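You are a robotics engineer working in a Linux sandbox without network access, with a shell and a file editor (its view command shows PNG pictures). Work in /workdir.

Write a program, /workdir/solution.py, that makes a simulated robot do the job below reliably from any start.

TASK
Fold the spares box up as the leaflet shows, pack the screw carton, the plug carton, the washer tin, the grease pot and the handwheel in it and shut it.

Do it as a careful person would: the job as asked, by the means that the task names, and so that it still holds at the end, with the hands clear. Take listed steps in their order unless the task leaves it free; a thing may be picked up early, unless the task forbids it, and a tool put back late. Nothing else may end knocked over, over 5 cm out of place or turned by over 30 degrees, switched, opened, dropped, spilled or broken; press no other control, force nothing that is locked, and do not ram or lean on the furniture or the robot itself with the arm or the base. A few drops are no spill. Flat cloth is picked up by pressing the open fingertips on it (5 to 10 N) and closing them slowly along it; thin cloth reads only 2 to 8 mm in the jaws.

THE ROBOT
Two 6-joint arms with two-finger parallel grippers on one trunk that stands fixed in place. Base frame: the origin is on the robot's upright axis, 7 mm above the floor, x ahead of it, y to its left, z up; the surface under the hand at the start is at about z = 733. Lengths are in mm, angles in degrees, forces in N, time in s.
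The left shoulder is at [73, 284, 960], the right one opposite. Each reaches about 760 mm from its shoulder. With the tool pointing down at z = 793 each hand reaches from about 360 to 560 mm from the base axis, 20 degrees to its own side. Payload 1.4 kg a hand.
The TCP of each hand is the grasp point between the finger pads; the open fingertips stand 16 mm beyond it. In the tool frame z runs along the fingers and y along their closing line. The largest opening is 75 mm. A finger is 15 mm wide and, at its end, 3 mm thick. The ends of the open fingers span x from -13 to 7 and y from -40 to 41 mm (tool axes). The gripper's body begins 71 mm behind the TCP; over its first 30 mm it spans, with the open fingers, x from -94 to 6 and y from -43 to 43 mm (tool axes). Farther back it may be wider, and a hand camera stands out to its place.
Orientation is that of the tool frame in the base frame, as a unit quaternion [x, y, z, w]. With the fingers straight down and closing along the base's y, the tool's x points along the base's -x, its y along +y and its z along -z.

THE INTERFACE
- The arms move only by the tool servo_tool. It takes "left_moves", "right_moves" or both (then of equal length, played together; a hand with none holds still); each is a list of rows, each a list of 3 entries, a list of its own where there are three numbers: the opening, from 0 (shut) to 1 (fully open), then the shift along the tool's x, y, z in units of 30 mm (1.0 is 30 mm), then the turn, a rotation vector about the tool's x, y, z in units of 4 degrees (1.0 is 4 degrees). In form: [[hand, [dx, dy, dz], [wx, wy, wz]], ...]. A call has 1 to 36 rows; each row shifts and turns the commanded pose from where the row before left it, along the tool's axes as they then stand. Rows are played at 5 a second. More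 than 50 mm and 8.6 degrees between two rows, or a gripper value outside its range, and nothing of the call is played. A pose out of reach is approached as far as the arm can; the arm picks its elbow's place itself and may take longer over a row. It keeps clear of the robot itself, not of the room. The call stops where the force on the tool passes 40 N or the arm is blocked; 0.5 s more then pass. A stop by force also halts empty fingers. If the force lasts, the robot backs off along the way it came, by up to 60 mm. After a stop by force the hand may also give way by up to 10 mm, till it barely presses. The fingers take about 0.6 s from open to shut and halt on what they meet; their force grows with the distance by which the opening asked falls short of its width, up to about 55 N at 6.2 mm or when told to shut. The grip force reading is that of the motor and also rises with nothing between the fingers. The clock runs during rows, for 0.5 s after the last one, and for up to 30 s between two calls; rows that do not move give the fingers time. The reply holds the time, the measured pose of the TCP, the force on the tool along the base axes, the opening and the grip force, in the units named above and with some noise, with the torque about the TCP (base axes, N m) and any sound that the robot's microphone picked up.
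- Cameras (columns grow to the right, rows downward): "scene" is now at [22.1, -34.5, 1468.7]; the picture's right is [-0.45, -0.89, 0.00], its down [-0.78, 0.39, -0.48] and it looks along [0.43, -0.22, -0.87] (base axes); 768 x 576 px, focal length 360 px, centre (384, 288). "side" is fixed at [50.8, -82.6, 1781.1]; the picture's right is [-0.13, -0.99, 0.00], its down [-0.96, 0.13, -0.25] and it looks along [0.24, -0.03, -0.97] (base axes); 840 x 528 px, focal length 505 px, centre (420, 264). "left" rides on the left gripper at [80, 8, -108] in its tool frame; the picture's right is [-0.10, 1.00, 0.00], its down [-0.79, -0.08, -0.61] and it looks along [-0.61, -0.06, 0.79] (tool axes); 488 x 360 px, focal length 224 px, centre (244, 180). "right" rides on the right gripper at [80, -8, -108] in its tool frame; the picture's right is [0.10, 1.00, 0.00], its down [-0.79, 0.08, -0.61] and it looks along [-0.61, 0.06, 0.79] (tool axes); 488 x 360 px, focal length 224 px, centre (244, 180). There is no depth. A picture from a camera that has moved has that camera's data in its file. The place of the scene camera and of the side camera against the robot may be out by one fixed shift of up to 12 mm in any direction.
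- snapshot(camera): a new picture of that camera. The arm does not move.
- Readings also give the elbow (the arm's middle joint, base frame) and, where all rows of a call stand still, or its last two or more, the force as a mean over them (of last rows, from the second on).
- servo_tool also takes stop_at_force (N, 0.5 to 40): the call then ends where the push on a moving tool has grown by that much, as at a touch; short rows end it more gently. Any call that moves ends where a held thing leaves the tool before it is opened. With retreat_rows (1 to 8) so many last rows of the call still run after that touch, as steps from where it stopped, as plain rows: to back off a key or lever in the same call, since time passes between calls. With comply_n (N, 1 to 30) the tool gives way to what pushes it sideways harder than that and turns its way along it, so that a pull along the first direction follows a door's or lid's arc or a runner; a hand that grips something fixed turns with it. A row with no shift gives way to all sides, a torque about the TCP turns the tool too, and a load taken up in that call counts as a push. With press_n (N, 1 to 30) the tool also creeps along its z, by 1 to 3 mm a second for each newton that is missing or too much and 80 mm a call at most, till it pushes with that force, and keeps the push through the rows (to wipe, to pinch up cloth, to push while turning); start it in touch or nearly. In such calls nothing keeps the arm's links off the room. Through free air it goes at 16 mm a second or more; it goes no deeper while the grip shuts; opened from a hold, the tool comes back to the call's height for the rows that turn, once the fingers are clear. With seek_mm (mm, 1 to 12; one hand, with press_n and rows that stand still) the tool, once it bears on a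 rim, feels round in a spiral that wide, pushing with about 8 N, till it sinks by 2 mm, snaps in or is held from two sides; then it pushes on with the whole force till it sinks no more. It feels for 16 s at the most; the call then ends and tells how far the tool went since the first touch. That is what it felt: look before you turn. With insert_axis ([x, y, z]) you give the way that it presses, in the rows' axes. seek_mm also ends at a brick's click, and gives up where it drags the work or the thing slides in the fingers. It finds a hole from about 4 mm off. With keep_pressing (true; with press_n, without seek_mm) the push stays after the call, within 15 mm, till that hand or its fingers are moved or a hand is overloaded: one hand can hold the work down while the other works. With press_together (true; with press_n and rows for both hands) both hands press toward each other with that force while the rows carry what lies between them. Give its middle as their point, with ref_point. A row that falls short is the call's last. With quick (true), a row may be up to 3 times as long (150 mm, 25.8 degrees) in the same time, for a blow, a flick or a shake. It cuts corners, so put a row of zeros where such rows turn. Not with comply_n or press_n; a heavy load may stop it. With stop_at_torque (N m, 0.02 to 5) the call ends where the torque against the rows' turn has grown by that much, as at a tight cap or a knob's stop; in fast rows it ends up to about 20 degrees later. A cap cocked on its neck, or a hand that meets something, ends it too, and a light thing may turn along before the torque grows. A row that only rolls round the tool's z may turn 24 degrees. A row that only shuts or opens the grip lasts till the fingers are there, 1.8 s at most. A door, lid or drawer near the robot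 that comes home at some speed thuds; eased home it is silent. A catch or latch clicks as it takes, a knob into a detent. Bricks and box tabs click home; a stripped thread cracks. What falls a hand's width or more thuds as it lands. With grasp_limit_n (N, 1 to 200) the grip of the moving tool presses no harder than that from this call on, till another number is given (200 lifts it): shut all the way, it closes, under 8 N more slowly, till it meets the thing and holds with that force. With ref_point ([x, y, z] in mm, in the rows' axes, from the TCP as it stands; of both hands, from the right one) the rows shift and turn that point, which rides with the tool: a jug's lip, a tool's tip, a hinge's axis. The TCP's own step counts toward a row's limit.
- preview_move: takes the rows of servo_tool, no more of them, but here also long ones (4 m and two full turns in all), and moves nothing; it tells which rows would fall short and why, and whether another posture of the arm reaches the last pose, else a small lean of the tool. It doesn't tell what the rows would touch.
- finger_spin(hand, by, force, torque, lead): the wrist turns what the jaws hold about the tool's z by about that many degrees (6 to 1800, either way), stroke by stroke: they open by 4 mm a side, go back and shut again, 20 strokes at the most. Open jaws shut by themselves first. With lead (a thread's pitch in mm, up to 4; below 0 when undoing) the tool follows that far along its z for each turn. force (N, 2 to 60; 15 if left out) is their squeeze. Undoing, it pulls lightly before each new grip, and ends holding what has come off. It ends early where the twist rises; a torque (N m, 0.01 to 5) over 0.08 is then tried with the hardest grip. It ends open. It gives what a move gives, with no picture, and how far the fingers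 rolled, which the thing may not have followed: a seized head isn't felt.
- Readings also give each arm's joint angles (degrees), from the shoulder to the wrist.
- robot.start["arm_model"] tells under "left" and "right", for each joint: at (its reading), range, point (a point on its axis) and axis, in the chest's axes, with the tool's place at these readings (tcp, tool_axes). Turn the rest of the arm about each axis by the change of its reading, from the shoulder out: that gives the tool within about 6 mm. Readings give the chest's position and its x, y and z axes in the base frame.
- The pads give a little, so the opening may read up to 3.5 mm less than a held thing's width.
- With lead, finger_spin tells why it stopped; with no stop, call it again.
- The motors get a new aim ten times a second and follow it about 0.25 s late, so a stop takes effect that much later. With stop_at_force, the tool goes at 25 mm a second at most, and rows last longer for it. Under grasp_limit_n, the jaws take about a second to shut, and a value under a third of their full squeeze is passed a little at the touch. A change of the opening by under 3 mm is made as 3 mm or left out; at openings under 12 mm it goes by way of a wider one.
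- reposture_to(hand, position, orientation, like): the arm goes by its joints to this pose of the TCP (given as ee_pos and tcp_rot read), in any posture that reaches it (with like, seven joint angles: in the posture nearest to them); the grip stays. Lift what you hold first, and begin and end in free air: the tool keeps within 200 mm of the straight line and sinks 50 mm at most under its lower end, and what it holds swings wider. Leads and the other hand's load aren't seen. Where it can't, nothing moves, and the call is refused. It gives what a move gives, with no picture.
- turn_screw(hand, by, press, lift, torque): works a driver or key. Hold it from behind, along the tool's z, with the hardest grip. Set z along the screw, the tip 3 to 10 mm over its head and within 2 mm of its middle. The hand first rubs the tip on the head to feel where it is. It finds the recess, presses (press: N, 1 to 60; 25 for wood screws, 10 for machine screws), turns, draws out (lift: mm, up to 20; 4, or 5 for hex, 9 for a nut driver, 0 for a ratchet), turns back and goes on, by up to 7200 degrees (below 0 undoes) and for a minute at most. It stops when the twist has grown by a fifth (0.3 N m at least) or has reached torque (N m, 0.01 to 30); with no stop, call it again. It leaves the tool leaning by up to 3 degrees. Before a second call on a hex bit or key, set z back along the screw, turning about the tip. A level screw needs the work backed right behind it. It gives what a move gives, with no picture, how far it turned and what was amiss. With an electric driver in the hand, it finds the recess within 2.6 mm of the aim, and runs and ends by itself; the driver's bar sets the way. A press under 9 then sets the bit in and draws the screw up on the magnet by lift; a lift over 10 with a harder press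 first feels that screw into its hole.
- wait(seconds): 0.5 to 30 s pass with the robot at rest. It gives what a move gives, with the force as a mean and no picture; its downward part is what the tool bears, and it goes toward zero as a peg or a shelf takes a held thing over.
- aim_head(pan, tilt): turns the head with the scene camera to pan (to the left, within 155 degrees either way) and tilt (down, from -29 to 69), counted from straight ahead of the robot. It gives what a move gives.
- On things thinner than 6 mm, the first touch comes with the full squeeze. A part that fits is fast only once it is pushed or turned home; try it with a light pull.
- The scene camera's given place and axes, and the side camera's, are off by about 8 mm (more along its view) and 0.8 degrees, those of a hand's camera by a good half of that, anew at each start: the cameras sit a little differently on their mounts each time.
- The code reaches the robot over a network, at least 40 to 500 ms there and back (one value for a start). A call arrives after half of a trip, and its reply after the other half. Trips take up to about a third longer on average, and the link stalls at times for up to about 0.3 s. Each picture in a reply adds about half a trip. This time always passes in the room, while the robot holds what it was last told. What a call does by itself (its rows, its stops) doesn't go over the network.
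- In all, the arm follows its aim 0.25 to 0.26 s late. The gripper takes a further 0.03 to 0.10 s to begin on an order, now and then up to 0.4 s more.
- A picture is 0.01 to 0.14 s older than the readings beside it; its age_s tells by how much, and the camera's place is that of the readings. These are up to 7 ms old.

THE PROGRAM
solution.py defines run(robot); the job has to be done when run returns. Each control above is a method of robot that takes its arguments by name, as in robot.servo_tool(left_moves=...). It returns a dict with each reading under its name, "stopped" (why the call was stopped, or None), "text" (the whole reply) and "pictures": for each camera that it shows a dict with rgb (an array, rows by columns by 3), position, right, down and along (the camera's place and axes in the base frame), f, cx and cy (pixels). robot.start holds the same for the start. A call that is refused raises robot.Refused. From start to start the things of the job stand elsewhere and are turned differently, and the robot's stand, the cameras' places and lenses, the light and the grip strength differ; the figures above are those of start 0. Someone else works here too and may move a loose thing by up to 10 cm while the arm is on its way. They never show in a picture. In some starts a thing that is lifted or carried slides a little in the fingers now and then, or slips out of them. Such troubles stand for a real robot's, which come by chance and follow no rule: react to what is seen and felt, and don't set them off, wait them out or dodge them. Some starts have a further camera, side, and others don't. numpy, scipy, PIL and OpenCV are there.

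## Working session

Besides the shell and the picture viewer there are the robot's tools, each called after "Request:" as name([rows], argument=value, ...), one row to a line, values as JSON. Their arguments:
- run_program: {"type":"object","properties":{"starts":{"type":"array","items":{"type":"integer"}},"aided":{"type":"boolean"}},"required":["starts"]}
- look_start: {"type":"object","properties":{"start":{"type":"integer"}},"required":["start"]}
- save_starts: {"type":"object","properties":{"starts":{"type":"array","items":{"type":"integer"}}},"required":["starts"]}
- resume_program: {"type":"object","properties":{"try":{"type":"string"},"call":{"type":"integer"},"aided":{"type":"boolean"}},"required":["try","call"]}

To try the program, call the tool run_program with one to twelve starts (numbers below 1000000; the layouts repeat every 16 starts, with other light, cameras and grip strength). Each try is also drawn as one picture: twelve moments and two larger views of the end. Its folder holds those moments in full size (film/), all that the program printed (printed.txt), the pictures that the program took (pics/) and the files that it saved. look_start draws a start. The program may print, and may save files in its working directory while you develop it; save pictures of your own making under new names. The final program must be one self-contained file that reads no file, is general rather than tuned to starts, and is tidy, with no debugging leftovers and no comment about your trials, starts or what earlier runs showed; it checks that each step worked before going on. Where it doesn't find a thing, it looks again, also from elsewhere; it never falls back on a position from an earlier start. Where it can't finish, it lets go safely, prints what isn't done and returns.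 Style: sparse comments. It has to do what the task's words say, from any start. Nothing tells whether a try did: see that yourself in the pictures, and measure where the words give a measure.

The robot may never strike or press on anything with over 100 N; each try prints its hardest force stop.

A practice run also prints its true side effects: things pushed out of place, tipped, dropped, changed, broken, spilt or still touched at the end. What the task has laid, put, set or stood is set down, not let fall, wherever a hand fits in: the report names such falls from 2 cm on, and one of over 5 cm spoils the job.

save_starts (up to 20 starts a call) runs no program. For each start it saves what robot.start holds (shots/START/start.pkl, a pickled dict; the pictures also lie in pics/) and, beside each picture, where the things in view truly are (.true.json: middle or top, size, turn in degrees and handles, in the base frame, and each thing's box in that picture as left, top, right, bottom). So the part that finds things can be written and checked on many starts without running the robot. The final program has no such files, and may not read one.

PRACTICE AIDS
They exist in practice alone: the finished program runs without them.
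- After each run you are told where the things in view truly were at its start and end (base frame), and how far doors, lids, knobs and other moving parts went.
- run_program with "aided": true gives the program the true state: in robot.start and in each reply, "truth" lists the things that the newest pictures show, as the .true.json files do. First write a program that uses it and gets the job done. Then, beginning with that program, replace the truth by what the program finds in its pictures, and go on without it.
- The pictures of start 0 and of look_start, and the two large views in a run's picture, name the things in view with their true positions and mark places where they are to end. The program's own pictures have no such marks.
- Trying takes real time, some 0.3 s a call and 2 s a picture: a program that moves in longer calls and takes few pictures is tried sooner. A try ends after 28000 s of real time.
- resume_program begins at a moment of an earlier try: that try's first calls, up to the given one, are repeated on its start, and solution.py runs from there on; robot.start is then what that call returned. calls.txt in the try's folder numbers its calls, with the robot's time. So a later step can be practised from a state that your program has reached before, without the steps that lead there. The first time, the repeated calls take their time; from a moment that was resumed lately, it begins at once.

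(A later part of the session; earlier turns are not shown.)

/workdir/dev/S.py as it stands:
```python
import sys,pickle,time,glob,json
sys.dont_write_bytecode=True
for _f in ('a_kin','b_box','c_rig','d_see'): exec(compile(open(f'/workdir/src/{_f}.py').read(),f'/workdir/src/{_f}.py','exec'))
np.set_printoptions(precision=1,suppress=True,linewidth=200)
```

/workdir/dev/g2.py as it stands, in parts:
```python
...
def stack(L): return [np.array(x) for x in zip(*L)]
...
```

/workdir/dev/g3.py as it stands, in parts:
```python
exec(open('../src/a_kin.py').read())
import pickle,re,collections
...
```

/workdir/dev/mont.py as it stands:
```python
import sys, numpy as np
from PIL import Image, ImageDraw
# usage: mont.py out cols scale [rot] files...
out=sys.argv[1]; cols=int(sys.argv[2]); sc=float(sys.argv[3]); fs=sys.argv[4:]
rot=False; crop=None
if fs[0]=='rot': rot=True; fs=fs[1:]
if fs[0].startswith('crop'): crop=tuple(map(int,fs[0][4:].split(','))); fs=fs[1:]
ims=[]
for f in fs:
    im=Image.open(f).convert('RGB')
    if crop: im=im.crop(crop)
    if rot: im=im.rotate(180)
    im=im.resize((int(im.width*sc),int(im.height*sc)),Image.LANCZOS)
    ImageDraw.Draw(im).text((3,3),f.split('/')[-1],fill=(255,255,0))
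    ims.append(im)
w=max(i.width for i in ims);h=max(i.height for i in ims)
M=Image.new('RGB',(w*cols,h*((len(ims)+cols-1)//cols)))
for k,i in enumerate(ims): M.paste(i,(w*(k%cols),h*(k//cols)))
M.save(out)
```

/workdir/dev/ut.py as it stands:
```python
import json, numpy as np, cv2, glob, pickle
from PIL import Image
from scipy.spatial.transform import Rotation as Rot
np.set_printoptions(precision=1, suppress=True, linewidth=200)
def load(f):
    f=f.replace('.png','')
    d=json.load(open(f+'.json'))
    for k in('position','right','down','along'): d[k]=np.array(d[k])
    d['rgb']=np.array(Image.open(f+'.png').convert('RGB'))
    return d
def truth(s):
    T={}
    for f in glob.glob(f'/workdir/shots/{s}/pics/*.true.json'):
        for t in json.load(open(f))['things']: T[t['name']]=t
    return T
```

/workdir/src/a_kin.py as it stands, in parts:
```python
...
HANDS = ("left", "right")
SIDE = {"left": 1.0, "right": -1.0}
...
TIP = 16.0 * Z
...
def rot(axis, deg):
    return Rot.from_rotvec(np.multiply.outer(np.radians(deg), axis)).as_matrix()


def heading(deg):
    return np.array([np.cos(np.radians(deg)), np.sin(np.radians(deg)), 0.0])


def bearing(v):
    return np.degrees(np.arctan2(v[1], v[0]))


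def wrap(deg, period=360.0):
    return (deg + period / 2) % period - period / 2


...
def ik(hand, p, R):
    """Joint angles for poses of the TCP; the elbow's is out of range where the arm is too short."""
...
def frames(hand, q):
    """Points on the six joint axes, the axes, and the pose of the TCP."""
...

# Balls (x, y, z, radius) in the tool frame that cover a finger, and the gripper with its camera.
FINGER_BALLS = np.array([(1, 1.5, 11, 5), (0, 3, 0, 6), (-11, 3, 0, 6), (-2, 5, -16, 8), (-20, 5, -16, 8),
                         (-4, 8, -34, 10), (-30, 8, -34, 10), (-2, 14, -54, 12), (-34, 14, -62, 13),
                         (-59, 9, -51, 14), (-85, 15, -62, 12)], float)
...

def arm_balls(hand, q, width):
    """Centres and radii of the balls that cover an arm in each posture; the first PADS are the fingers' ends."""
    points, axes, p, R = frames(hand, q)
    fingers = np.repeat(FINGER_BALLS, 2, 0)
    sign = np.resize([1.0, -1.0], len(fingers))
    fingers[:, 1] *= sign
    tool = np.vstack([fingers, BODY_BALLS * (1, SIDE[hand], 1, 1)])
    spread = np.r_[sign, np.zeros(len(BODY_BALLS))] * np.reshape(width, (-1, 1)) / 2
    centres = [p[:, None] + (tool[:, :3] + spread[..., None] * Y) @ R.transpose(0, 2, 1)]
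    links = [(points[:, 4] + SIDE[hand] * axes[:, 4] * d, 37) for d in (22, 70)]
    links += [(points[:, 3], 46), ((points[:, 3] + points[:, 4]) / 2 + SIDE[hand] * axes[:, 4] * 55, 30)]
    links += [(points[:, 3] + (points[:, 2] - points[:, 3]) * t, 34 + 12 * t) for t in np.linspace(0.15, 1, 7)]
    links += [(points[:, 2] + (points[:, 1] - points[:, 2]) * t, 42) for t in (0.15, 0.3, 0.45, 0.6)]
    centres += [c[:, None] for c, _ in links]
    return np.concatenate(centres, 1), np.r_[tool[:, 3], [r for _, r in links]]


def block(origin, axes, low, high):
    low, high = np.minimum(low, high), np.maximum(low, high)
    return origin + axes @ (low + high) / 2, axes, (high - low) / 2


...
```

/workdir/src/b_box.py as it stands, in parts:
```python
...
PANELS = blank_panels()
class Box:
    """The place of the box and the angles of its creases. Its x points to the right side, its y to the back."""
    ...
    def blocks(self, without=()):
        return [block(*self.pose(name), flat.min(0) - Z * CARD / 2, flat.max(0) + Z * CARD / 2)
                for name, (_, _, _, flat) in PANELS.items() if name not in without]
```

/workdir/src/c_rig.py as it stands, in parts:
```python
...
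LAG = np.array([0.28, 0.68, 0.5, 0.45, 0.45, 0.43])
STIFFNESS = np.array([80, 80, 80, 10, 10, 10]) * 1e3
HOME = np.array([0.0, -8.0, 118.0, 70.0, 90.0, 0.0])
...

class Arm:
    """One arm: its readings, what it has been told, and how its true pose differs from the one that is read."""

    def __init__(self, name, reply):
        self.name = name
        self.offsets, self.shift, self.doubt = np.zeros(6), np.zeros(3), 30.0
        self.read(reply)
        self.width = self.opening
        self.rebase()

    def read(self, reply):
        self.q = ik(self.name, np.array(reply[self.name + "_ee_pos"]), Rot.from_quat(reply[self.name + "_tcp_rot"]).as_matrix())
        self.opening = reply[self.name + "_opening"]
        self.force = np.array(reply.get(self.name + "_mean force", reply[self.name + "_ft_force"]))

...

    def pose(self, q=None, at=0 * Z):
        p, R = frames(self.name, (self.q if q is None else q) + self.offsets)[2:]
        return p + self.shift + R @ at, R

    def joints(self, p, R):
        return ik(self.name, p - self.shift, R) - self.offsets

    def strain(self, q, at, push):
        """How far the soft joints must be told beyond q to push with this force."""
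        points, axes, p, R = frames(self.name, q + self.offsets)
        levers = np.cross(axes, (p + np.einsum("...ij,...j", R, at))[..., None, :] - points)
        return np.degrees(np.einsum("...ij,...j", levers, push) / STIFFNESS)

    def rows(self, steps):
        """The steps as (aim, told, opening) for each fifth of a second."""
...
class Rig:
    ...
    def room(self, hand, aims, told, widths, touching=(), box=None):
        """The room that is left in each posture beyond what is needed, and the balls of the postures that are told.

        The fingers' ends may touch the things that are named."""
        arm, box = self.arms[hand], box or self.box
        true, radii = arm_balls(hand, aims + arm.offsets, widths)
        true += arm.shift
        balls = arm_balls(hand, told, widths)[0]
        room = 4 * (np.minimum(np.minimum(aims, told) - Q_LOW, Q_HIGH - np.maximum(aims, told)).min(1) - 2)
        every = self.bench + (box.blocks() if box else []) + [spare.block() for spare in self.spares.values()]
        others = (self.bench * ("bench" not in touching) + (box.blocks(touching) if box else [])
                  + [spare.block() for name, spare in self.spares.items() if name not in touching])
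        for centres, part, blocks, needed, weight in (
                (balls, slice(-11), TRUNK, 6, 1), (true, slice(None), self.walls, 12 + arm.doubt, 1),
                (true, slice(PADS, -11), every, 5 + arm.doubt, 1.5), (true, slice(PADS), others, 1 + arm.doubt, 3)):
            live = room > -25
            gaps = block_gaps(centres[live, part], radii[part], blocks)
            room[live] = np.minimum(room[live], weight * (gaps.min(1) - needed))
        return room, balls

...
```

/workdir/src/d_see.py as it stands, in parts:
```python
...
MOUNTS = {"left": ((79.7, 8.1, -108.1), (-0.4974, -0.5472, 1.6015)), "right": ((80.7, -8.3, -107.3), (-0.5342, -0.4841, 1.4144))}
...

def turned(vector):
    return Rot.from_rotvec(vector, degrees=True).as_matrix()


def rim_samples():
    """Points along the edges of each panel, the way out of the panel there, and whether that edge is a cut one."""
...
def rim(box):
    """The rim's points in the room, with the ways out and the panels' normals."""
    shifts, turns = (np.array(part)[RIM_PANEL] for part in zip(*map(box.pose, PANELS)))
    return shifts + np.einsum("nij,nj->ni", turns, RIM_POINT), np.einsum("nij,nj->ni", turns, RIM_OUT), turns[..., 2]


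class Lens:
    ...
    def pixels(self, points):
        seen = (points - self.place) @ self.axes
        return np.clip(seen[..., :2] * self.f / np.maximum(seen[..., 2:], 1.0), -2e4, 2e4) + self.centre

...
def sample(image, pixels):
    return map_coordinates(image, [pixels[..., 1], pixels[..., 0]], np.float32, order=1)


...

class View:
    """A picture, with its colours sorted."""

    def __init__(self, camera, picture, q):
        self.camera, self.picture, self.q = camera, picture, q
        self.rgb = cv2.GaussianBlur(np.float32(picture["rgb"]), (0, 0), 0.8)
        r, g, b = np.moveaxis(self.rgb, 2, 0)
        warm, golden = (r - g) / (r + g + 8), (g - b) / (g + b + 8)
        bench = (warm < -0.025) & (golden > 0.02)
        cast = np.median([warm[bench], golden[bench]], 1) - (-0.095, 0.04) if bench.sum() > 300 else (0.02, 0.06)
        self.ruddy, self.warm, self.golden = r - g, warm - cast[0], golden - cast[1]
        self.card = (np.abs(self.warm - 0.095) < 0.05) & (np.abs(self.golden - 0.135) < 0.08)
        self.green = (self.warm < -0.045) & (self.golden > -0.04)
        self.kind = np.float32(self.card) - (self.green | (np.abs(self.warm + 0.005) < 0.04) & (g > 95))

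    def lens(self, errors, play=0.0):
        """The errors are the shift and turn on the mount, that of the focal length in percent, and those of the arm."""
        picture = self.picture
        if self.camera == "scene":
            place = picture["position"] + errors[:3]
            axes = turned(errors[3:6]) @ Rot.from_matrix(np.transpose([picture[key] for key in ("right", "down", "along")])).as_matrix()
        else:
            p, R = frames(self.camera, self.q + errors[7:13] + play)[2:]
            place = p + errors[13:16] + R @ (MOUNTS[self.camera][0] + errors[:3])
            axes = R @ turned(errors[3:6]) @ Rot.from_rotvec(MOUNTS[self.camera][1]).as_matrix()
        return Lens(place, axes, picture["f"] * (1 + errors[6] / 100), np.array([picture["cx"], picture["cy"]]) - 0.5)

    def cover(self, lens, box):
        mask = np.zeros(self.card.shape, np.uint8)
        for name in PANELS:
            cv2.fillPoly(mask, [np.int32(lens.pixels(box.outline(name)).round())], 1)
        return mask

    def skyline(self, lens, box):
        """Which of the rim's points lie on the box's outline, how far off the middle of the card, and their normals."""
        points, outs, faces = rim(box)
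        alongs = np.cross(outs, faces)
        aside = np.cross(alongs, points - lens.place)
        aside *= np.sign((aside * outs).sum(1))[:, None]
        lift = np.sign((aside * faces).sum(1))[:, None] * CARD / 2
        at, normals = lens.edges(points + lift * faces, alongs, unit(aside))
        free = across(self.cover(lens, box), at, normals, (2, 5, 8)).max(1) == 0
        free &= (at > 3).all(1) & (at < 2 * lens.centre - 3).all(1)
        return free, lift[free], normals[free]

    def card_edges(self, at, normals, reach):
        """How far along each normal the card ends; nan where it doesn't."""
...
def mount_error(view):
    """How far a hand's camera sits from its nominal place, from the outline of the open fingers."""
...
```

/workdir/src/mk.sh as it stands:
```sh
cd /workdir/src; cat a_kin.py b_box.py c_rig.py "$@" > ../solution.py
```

View /workdir/v/m.png

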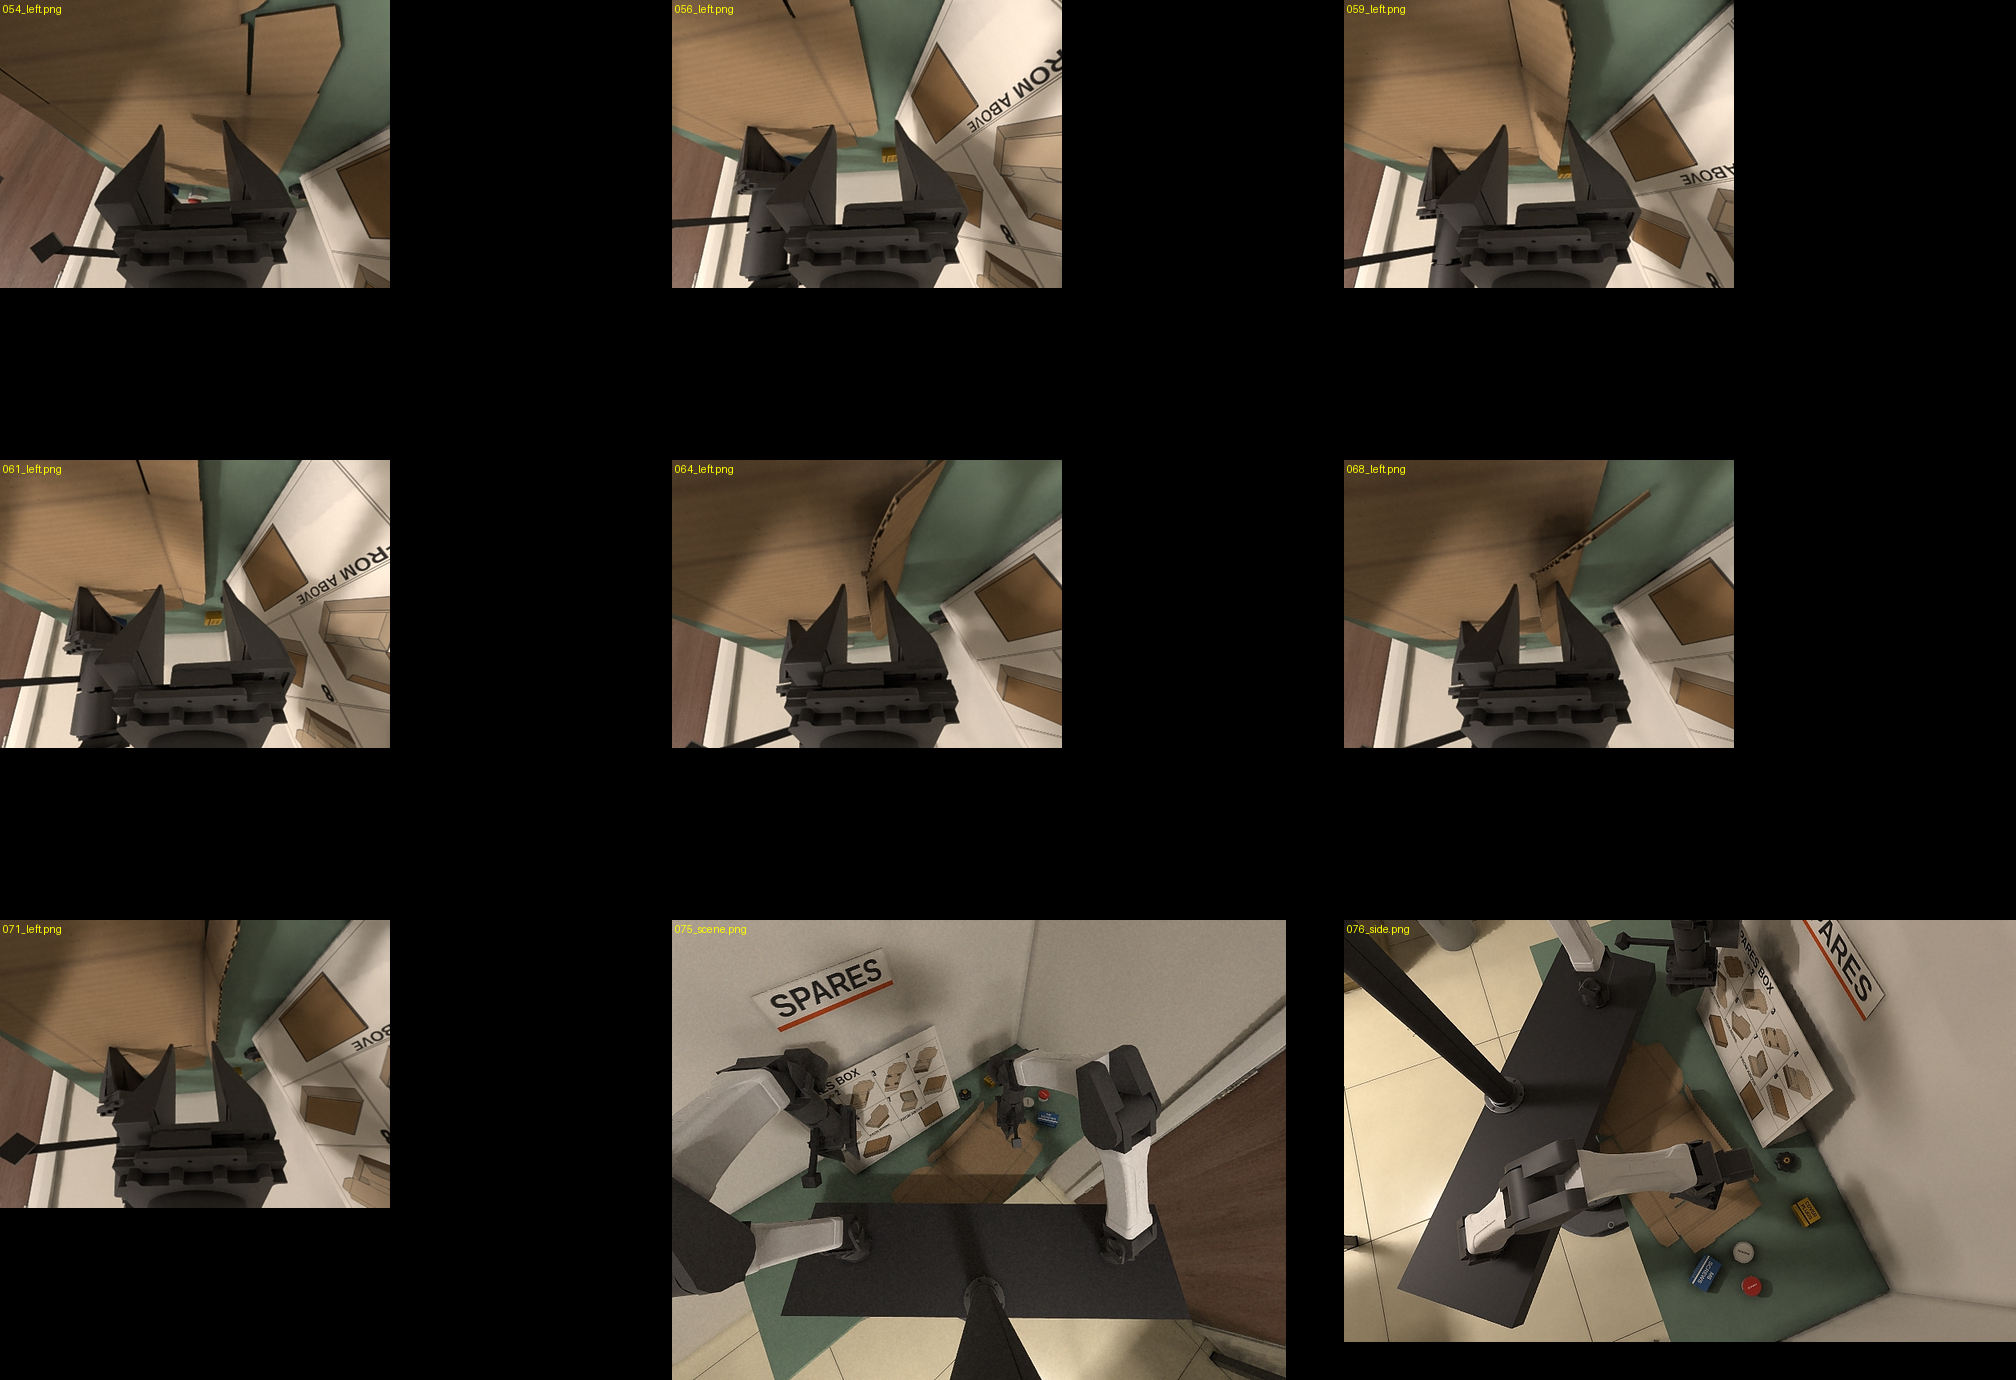

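```bash
cd /workdir/src; python3 - <<'E'
import re
a=open('a_kin.py').read()
a=a.replace('''

# Balls (x, y, z, radius)''','''

def sag(hand, q):
    """How far the links' weight bends the arm beyond its readings."""
    points, axes, p, R = frames(hand, q)
    centres = np.concatenate([(points[..., 1:4, :] + points[..., 2:5, :]) / 2, (p + R @ (-44, 0, -120))[..., None, :]], -2)
    levers = np.cross(centres[..., None, :, :] - points[..., None, :], axes[..., None, :])[..., 2]
    borne = np.arange(6)[:, None] < (2, 3, 4, 6)
    return (levers * borne) @ (1.4, 1.0, 0.45, 1.0) * np.array([0, 1, 1, 8, 8, 8]) / 1000


# Balls (x, y, z, radius)''')
open('a_kin.py','w').write(a)
c=open('c_rig.py').read()
c=c.replace('''class Arm:
    """One arm: its readings, what it has been told, and how its true pose differs from the one that is read."""
''','''class Build:
    """How an arm differs from its drawing: in its joints' zeros and play, at its shoulder and at its tool."""

    def __init__(self, hand, errors):
        zeros, play, shift, tilt, self.tool = np.split(errors, (6, 12, 15, 17))
        shoulder = np.array([60.0, 300.0 * SIDE[hand], 960.0])
        self.hand, self.offsets, self.tilt = hand, zeros + play, turned([*tilt, 0])
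        self.shift = shift + shoulder - self.tilt @ shoulder

    def angles(self, q):
        return q + self.offsets + sag(self.hand, q + self.offsets)

    def pose(self, q):
        p, R = frames(self.hand, self.angles(q))[2:]
        return (p + R @ self.tool) @ self.tilt.T + self.shift, self.tilt @ R

    def joints(self, p, R):
        R = self.tilt.T @ R
        q = ik(self.hand, (p - self.shift) @ self.tilt - R @ self.tool, R)
        return q - self.offsets - sag(self.hand, q)

    def balls(self, q, width):
        centres, radii = arm_balls(self.hand, self.angles(q), width, self.tool)
        return centres @ self.tilt.T + self.shift, radii


class Arm:
    """One arm: its readings and what it has been told."""
''')
c=c.replace('''        self.offsets, self.shift, self.doubt = np.zeros(6), np.zeros(3), 30.0
''','''        self.build, self.doubt = Build(name, np.zeros(20)), 30.0
''')
c=c.replace('''        p, R = frames(self.name, (self.q if q is None else q) + self.offsets)[2:]
        return p + self.shift + R @ at, R
''','''        p, R = self.build.pose(self.posture() if q is None else q)
        return p + R @ at, R
''')
c=c.replace('''    def pose(self, q=None, at''','''    def posture(self):
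        return self.q - BACKLASH * self.lead / LAG

    def pose(self, q=None, at''')
c=c.replace('''    def joints(self, p, R):
        return ik(self.name, p - self.shift, R) - self.offsets
''','''    def joints(self, p, R):
        return self.build.joints(p, R)
''')
c=c.replace("frames(self.name, q + self.offsets)\n        levers","frames(self.name, q + self.build.offsets)\n        levers")
c=c.replace('''        true, radii = arm_balls(hand, aims + arm.offsets, widths)
        true += arm.shift
''','''        true, radii = arm.build.balls(aims, widths)
''')
c=c.replace("STIFFNESS =","BACKLASH = np.array([0.15, 0.03, 0.02, 0.02, 0.06, 0.05])\nSTIFFNESS =")
open('c_rig.py','w').write(c)
a=open('a_kin.py').read()
a=a.replace("def arm_balls(hand, q, width):","def arm_balls(hand, q, width, shift=0 * Z):").replace("(tool[:, :3] + spread[..., None] * Y)","(tool[:, :3] + shift + spread[..., None] * Y)")
a=a.replace('''def heading(deg):''','''def turned(vector):
    return Rot.from_rotvec(vector, degrees=True).as_matrix()


def heading(deg):''')
open('a_kin.py','w').write(a)
d=open('d_see.py').read()
d=d.replace('''def turned(vector):
    return Rot.from_rotvec(vector, degrees=True).as_matrix()


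''','')
open('d_see.py','w').write(d)
E
cd ../dev; python3 - <<'E'
from S import *
for s in (5,12):
    T,L=pickle.load(open(f'../runs/029_start{s}/cal.pkl','rb'))
    E=np.array([(d['q']-d['aim'])*np.sign(d['lead']) for d in L[1:] ]); print(np.median(E,0)*10, E.std(0)*10)
    E=np.array([(d['q']-d['aim']) for d in L[1:] ]); print(np.median(E,0)*10)
    E=np.array([(d['q']-d['q1']) for d in L[1:] ]); print(abs(E).max(0)*10)
    from PIL import Image
for s in (5,12,19,26):
    T,L=pickle.load(open(f'../runs/029_start{s}/cal.pkl','rb')); Image.fromarray(L[0]['p']['rgb']).save(f'../v/s{s}.png')
print({k:v for k,v in T.items() if 'box' not in k})
E
python3 mont.py ../v/m.png 2 1 ../v/s5.png ../v/s12.png ../v/s19.png ../v/s26.png
```

```text
[ 0.   0.1 -0.4  0.7 -0.4  0.2] [1.7 3.3 5.6 3.5 1.6 1.7]
[-0.3  0.4  0.9  0.3 -0.1 -0.1]
[2.2 3.4 5.7 4.5 2.2 2.6]
[ 0.6 -0.2 -0.5 -0.1  0.3  0. ] [1.6 3.8 6.2 3.9 1.8 2.4]
[ 0.5  0.4  0.7 -1.2  0.1  0.6]
[2.1 2.9 6.9 3.1 2.7 4.9]
{'screw carton': {'name': 'screw carton', 'centre': [661.0, -117.0, 756.0], 'size': [68.0, 44.0, 22.0], 'yaw': 13.0, 'tilt': 0, 'foot_top_z': [745.0, 767.0]}, 'plug carton': {'name': 'plug carton', 'centre': [618.0, 126.0, 756.0], 'size': [54.0, 40.0, 22.0], 'yaw': -63.0, 'tilt': 0, 'foot_top_z': [745.0, 767.0]}, 'washer tin': {'name': 'washer tin', 'centre': [535.0, -16.0, 755.0], 'size': [46.0, 46.0, 20.0], 'yaw': 118.0, 'tilt': 0, 'foot_top_z': [745.0, 765.0]}, 'grease pot': {'name': 'grease pot', 'centre': [585.0, -165.0, 757.0], 'size': [40.0, 40.0, 24.0], 'yaw': -120.0, 'tilt': 0, 'foot_top_z': [745.0, 769.0]}, 'handwheel': {'name': 'handwheel', 'centre': [470.0, -129.0, 757.0], 'size': [47.0, 46.0, 24.0], 'yaw': 168.0, 'tilt': 0, 'foot_top_z': [745.0, 769.0]}, 'leaflet': {'name': 'leaflet', 'centre': [403.0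, 371.0, 893.0], 'size': [420.0, 121.0, 295.0], 'yaw': -44.0, 'tilt': 0, 'foot_top_z': [745.0, 1040.0]}}
```

View /workdir/v/m.png

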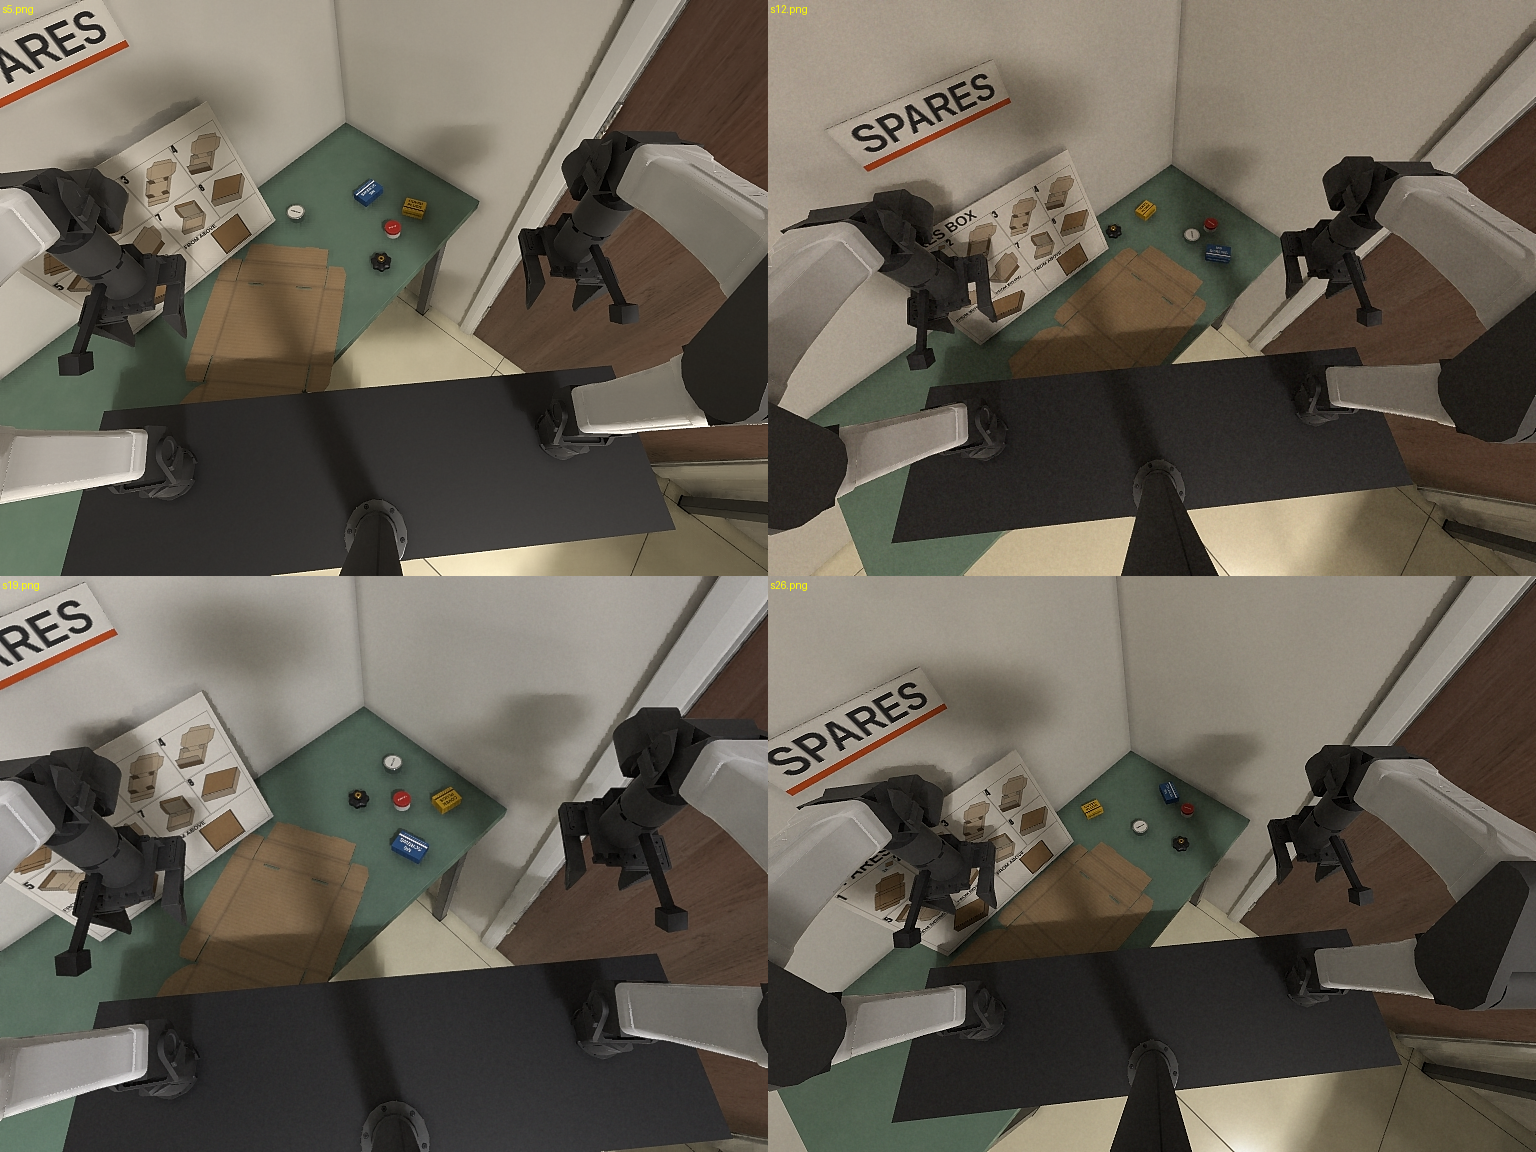

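```bash
cd /workdir/src; python3 - <<'E'
d=open('d_see.py').read()
i=d.index('class View:'); j=d.index('    def cover(self')
d=d[:i]+'''class View:
    """A picture with its colours sorted. The green of the bench tells the camera's colour cast."""

    def __init__(self, camera, picture, q=None, cast=None):
        self.camera, self.picture, self.q, self.mount = camera, picture, q, np.zeros(3)
        self.rgb = cv2.GaussianBlur(np.float32(picture["rgb"]), (0, 0), 0.8)
        r, g, b = np.moveaxis(self.rgb, 2, 0)
        warm, golden = (r - g) / (r + g + 8), (g - b) / (g + b + 8)
        bench = (warm < -0.025) & (golden > 0.02)
        if bench.sum() > (500 if cast is None else 5000):
            cast = np.median([warm[bench], golden[bench]], 1) - (-0.095, 0.04)
        self.cast = cast
        self.warm, self.golden = np.subtract([warm, golden], np.reshape((0.02, 0.06) if cast is None else cast, (2, 1, 1)))
        self.ruddy = r - g
        self.card = (np.abs(self.warm - 0.095) < 0.05) & (np.abs(self.golden - 0.135) < 0.08)
        self.green = (self.warm < -0.045) & (self.golden > -0.04)
        self.kind = np.float32(self.card) - (self.green | (np.abs(self.warm + 0.005) < 0.04) & (g > 95))

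    def lens(self, errors):
        """The errors are the camera's turn, that of its focal length in percent, and those of what carries it."""
        picture = self.picture
        if self.camera == "scene":
            place = picture["position"] + errors[4:]
            axes = turned(errors[:3]) @ Rot.from_matrix(np.transpose([picture[key] for key in ("right", "down", "along")])).as_matrix()
        else:
            p, R = Build(self.camera, errors[4:]).pose(self.q)
            place = p + R @ (MOUNTS[self.camera][0] + self.mount)
            axes = R @ turned(errors[:3]) @ Rot.from_rotvec(MOUNTS[self.camera][1]).as_matrix()
        return Lens(place, axes, picture["f"] * (1 + errors[3] / 100), np.array([picture["cx"], picture["cy"]]) - 0.5)

'''+d[j:]
d+='''

class Tracker:
    """A Kalman filter over the box's place and angles and the errors of the cameras and arms."""

    PARTS = {"place": np.r_[0:4], "angles": np.r_[4:19], "scene": np.r_[19:26], "left": np.r_[26:50], "right": np.r_[50:74]}
    PLAY = np.array([0.1, 0.15, 0.2, 0.4, 0.3, 0.3])
    HAND = np.r_[0.5, 0.5, 0.5, 1, 0.6, 1.5, 1.5, 5, 1.5, 5, PLAY, 12, 6, 6, 0.8, 0.8, 2, 2, 2]

    def __init__(self, box):
        self.state = np.zeros(74)
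        self.spread = np.diag(np.r_[12, 12, 8, 2, 0, np.full(14, 0.4), 0.6, 0.6, 0.6, 1, 6, 6, 8, self.HAND, self.HAND] ** 2)
        self.postures = dict.fromkeys(HANDS, 0.0)
        self.box = box

    @staticmethod
    def box_of(state):
        return Box(state[:3], state[3], zip(PANELS, state[4:19]))

    @property
    def box(self):
        return self.box_of(self.state)

    @box.setter
    def box(self, box):
        self.state[:19] = [*box.centre, box.yaw, *box.angles.values()]

    def lens(self, view):
        return view.lens(self.state[self.PARTS[view.camera]])

    def build(self, hand):
        return Build(hand, self.state[self.PARTS[hand][4:]])

    def doubt(self, shift=0.0, turn=0.0, angles=()):
        more = np.r_[shift, shift, 0, turn, [dict(angles).get(name, 0) for name in PANELS]]
        self.spread[:19, :19] += np.diag(more ** 2)

    def loosen(self, hand, q):
        """What is known of the joints' play fades as the arm moves."""
        kept = np.exp(-np.linalg.norm(q - self.postures[hand]) / 60)
        play = self.PARTS[hand][10:16]
        self.state[play] *= kept
        self.spread[play] *= kept
        self.spread[:, play] *= kept
        self.spread[play, play] += (1 - kept ** 2) * self.PLAY ** 2
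        self.postures[hand] = q

    def update(self, view):
        """Fits the box's outline to a picture. Returns how many points of it agree."""
        def outline(state):
            return view.lens(state[self.PARTS[view.camera]]).pixels(rim(self.box_of(state))[0])

        if view.camera in HANDS:
            self.loosen(view.camera, view.q)
        state, first = self.state, outline(self.state)
        slopes = np.zeros((*first.shape, len(state)))
        for k in np.r_[0:19, self.PARTS[view.camera]]:
            slopes[..., k] = (outline(state + 0.05 * np.eye(len(state))[k]) - first) / 0.05
        for reach in (45, 30, 20, 13, 8, 5, 3, 2):
            lens, box = view.lens(state[self.PARTS[view.camera]]), self.box_of(state)
            free, at, normals = view.skyline(lens, box)
            J = np.einsum("ni,nik->nk", normals, slopes[free])
            unsure = 3 * np.sqrt(np.einsum("nk,nk->n", J @ self.spread, J)) + 4
            if reach > 1.5 * unsure.max(initial=4):
                continue
            off = view.card_edges(at, normals, reach)
            misfit = off + J @ (state - self.state)
            found = np.abs(misfit) < 1.5 * unsure
            J, misfit, left = J[found], misfit[found], off[found]
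            for _ in range(6):
                noise = (0.5 + reach / 8) ** 2 * (1 + (4 * left / reach) ** 2) ** (1 if reach > 5 else 2)
                gain = np.linalg.solve(J @ self.spread @ J.T + np.diag(noise), J @ self.spread).T
                left = misfit - J @ gain @ misfit
            state = self.state + gain @ misfit
        agreeing = int((np.abs(left) < 0.8).sum())
        if agreeing < max(10, 0.6 * len(left)):
            return 0
        self.state, self.spread = state, self.spread - gain @ J @ self.spread
        self.spread = (self.spread + self.spread.T) / 2
        return agreeing
'''
d=d.replace('''        """Which of the rim's points lie on the box's outline, how far off the middle of the card, and their normals."""''','''        """Which of the rim's points lie on the box's outline, with their pixels and normals."""''').replace("return free, lift[free], normals[free]","return free, at[free], normals[free]")
d+='''

class Plan:
    """A picture redrawn from above, as if all of it lay at one height."""

    def __init__(self, view, lens, middle, size, step, yaw=0.0):
        ticks = np.arange(-size / 2, size / 2 + step / 2, step)
        self.view, self.step = view, step
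        self.points = middle + ticks[:, None, None] * heading(yaw + 90) + ticks[:, None] * heading(yaw)
        self.pixels = np.float32(lens.pixels(self.points))

    def of(self, image):
        return cv2.remap(np.float32(image), self.pixels, None, cv2.INTER_LINEAR)

    def stencil(self, polygons, reach):
        n = int(reach / self.step)
        fine = np.zeros((8 * n + 4,) * 2, np.float32)
        for polygon in polygons:
            cv2.fillPoly(fine, [np.int32(polygon[:, :2] * 4 / self.step + 4 * n + 2)], 1)
        return cv2.resize(fine, (2 * n + 1,) * 2, interpolation=cv2.INTER_AREA)

    def best(self, scores):
        k = np.unravel_index(scores.argmax(), scores.shape)
        return scores[k], self.points[k]


def slid(image, stencil):
    return cv2.filter2D(image, -1, stencil, borderType=cv2.BORDER_CONSTANT)


def find_blank(view, z):
    """A tracker for the flat blank, or None."""
    plan = Plan(view, view.lens(np.zeros(7)), np.array([400, 0, z]), 1200, 4)
    card, other = plan.of(view.card), plan.of(view.kind < 0)
    found = []
    for yaw in range(0, 360, 3):
        shape = plan.stencil([Box(0 * Z, yaw).outline(name) for name in PANELS], 400)
        border = cv2.dilate(shape, np.ones((9, 9))) - shape
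        found.append((*plan.best(slid(card, shape - 2 * border) - 3 * slid(other, shape)), yaw))
    trackers = [Tracker(Box(centre, wrap(yaw))) for _, centre, yaw in sorted(found, key=lambda each: -each[0])[:6]]
    counts = [tracker.update(view) for tracker in trackers]
    return trackers[np.argmax(counts)] if max(counts) > 60 else None


def find_room(view, lens, z):
    """The bench, and the walls and the leaflet that stand at it, as blocks."""
    plan = Plan(view, lens, np.array([300, 0, z]), 1600, 3)
    green = cv2.morphologyEx(np.uint8(plan.of(view.green & (view.rgb[..., 1] > 35)) > 0.5), cv2.MORPH_OPEN, np.ones((5, 5)))
    border = plan.points[green > cv2.erode(green, np.ones((3, 3)))]

    def bounds(yaw):
        points = border @ rot(Z, yaw)
        low, high = np.percentile(points, (1.5, 98.5), axis=0)
        return (np.minimum(np.abs(points - low), np.abs(points - high))[:, :2] < 4).sum(), low, high

    yaw = max(np.arange(-20, 70, 0.5), key=lambda yaw: bounds(yaw)[0])
    axes, (_, low, high) = rot(Z, yaw), bounds(yaw)
    along = np.arange(low[1] + 80, high[1], 3.0)
    strip = np.stack(np.broadcast_arrays(high[0] - np.array([[95], [102], [109]]), along, z), -1) @ axes.T
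    bare = np.cumsum(sample(np.float32(view.green) + 0.7 * (view.kind >= 0), lens.pixels(strip)).mean(0))
    edge = along[30 + np.argmax(2 * bare[30:-60] - bare[:-90] - bare[90:] - np.arange(len(bare) - 90) / 20)]
    return [block(0 * Z, axes, low - 40 * Z, high + 300 * Y)], [
        block(0 * Z, axes, (high[0], -2e3, 0), (2e3, 2e3, 2e3)), block(0 * Z, axes, (-500, low[1], 0), (2e3, -2e3, 2e3)),
        block(axes @ (high[0] - 121, edge, z), axes @ rot(Y, 22.2), 0 * Z, (50, 420, 319))]
'''
open('d_see.py','w').write(d)
E
cd ../dev; cat > v1.py <<'E'
from S import *
from ut import truth
def tbox(T):
    b=T['spares box']
    P=np.array([(PANELS[n[11:]][3].min(0)+PANELS[n[11:]][3].max(0))[:2]/2 for n in T if n[11:] in PANELS]);Q=np.array([T[n]['centre'][:2] for n in T if n[11:] in PANELS])
    o=least_squares(lambda x:(P@rot(Z,x[2])[:2,:2].T+x[:2]-Q).ravel(),[*b['centre'][:2],b['yaw']])
    return Box([*o.x[:2],np.mean(b['foot_top_z']+[b['centre'][2]])-1.5],o.x[2])
def test(s,T,p):
    t0=time.time(); v=View('scene',p); tr=find_blank(v,741); b=T['spares box']
    if tr is None: print(s,'none'); return
    bench,walls=find_room(v,tr.lens(v),tr.box.centre[2]); m,A,h=walls[2]; c=m-A[:,0]*25; l=T.get('leaflet')
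    print(s,tr.update(v),tr.box.centre-b['centre']+1.5*Z,round(tr.box.yaw-b['yaw'],1),'leaf',(c-l['centre'])@bench[0][1] if l else '',round(bearing(bench[0][1][:,0])-90-l['yaw'],1) if l else '',bench[0][2][0].round()*2,round(time.time()-t0,1))
if __name__=='__main__':
  for s in (5,12,19,26):
    T,L=pickle.load(open(f'../runs/029_start{s}/cal.pkl','rb')); test(s,T,L[0]['p'])
  for s in range(16): test(s,truth(s),pickle.load(open(f'../shots/{s}/start.pkl','rb'))['pictures']['scene'])
E
python3 v1.py
```

```text
5 92 [ 2.5 12.7 -4.5] 0.7 leaf [11.4  2.  -3.8] 0.5 492.0 2.7
12 102 [ 13.8 -11.9   0.3] 0.7 leaf [  1.3 -25.    0.7] 0.5 484.0 2.7
19 92 [ -4.4 -15.5  -1.3] -0.8 leaf [-14.8 -17.5  -1.7] 0.0 490.0 2.8
26 80 [ 2.5 -1.7 -6.5] 0.5 leaf [ 0.2 -9.4 -6.5] 0.0 488.0 2.8
0 115 [0.9 5.8 5.4] -0.5 leaf   484.0 2.9
1 84 [-16.6   2.3   7.3] -1.1 leaf [ -1.6 192.2   8.2] -0.5 486.0 2.8
2 90 [-5.2  9.5  6.9] 0.5 leaf   484.0 2.7
3 76 [ 8.2 -5.4 -9.7] -0.4 leaf   488.0 2.7
4 none
5 85 [ 2.4 13.1 -4.4] -0.1 leaf [11.3 -1.1 -4.1] -0.5 490.0 2.9
6 81 [ 6.6 -6.  -3.9] -1.3 leaf   488.0 2.7
7 none
8 69 [ 5.1 -0.9 -5.7] 0.4 leaf [  6.6 104.6  -5.5] -0.5 486.0 2.7
9 86 [ -9.3   1.8 -10.6] -1.4 leaf [ -4.9 140.   -9.5] -1.0 482.0 3.2
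10 none
11 77 [-1.4 -0.1 -6.8] -0.8 leaf [ -1.8 193.3  -5.5] -0.5 482.0 2.8
12 84 [ 15.  -13.1   0.4] 0.8 leaf [  2.  143.3   0.6] 0.5 484.0 2.9
13 80 [-5.8 -5.9  1.9] 0.1 leaf [ -5.1 146.4   1.8] 0.5 484.0 2.7
14 81 [-7.5  4.3  4.9] 0.0 leaf   486.0 2.7
15 67 [-1.2  0.8  2.8] 0.6 leaf   486.0 2.7
```

```bash
cd /workdir/dev; cat > v2.py <<'E'
from v1 import *
for s in (5,12,19,26):
    T,L=pickle.load(open(f'../runs/029_start{s}/cal.pkl','rb')); tr=find_blank(View('scene',L[0]['p']),741); tb=tbox(T)
    rng=np.random.default_rng(int(sys.argv[1])); t0=time.time()
    for h in HANDS:
        M=[];print(s,h[0],end=' '); cast=None
        for d in rng.permutation([d for d in L if d['h']==h])[:14]:
            v=View(h,d['p'],d['q']-BACKLASH*d['lead']/LAG,cast); cast=v.cast
            if len(M)<5: M.append(mount_error(v))
            v.mount=np.median(M,0)
            tip=lambda: (lambda p,R:p+R@TIP-tr.box.centre)(*tr.build(h).pose(v.q))@tr.box.axes
            tr.loosen(h,v.q); a=tip(); n=tr.update(v); print(f'{n}:{np.linalg.norm(tip()-a):.0f}',end=' ')
        print()
    print(tr.box.centre-tb.centre,round(tr.box.yaw-tb.yaw,1),tr.state[5:19],round(time.time()-t0))
E
python3 v2.py 0
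```

```text
5 l 53:18 53:7 39:2 62:0 42:2 40:1 46:0 38:1 36:0 55:1 67:0 29:1 83:1 61:1 
5 r 54:8 84:14 49:6 74:1 52:1 22:2 55:0 48:2 40:3 21:0 29:1 74:1 43:1 32:1 
[-5.9  7.8  0. ] 0.4 [ 0.1  0.   0.  -0.1 -0.   0.  -0.1  0.   0.  -0.1 -0.1 -0.1 -0.1  0. ] 4
12 l 51:29 55:9 28:2 69:6 30:3 34:1 35:2 27:1 39:1 50:2 62:1 59:1 17:1 23:1 
12 r 84:17 52:2 57:3 49:1 87:1 37:1 41:0 57:1 44:1 66:1 46:1 72:1 72:1 77:1 
[14.3 -4.8  0.1] -0.1 [ 0.2  0.1  0.  -0.1 -0.1 -0.   0.   0.  -0.  -0.  -0.2 -0.  -0.   0. ] 4
19 l 39:16 51:7 41:1 39:1 35:1 54:1 48:0 19:0 36:0 44:1 54:0 41:1 53:1 43:1 
19 r 75:18 74:1 70:3 27:3 72:2 0:0 70:0 51:3 36:3 42:1 80:1 60:0 19:3 63:3 
[ 0.8 -4.7  0.2] -0.4 [ 0.   0.   0.   0.   0.   0.  -0.1  0.   0.1 -0.  -0.1 -0.  -0.   0.1] 4
26 l 31:4 24:3 36:3 47:2 32:1 36:0 40:1 50:2 25:1 32:0 24:1 47:0 27:0 36:0 
26 r 31:10 50:1 39:3 31:1 35:2 30:1 37:1 54:0 31:3 51:1 40:1 49:1 42:0 18:0 
[-0.  -0.7 -0.9] 0.0 [ 0.1  0.   0.   0.1  0.1  0.   0.   0.  -0.  -0.  -0.2  0.   0.   0.1] 4
```

```bash
cd /workdir/dev; cat > v3.py <<'E'
from v1 import *
from PIL import Image
out=pickle.load(open('u1.pkl','rb')); rows=[]
for s in (5,12,19,26):
    T,L=pickle.load(open(f'../runs/029_start{s}/cal.pkl','rb')); D=out[s][1]; row=[]
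    for n in ('screw carton','plug carton','washer tin','grease pot','handwheel'):
        c=np.array(T[n]['centre']); C=[]
        for d,l in zip(D,L[1:]):
            u=d['lens'].pixels(c)
            if 35<u[0]<450 and 35<u[1]<200: C.append((np.linalg.norm(c-d['lens'].place),u,l))
        C.sort(key=lambda x:x[0])
        for k in range(2):
            row.append(cv2.resize(cv2.getRectSubPix(C[k][2]['p']['rgb'],(60,60),tuple(C[k][1])),(180,180),interpolation=cv2.INTER_CUBIC) if k<len(C) else np.zeros((180,180,3),np.uint8))
    rows.append(np.hstack(row))
Image.fromarray(np.vstack(rows)).save('../v/m.png')
E
python3 v3.py
```

```text
(no output)
```

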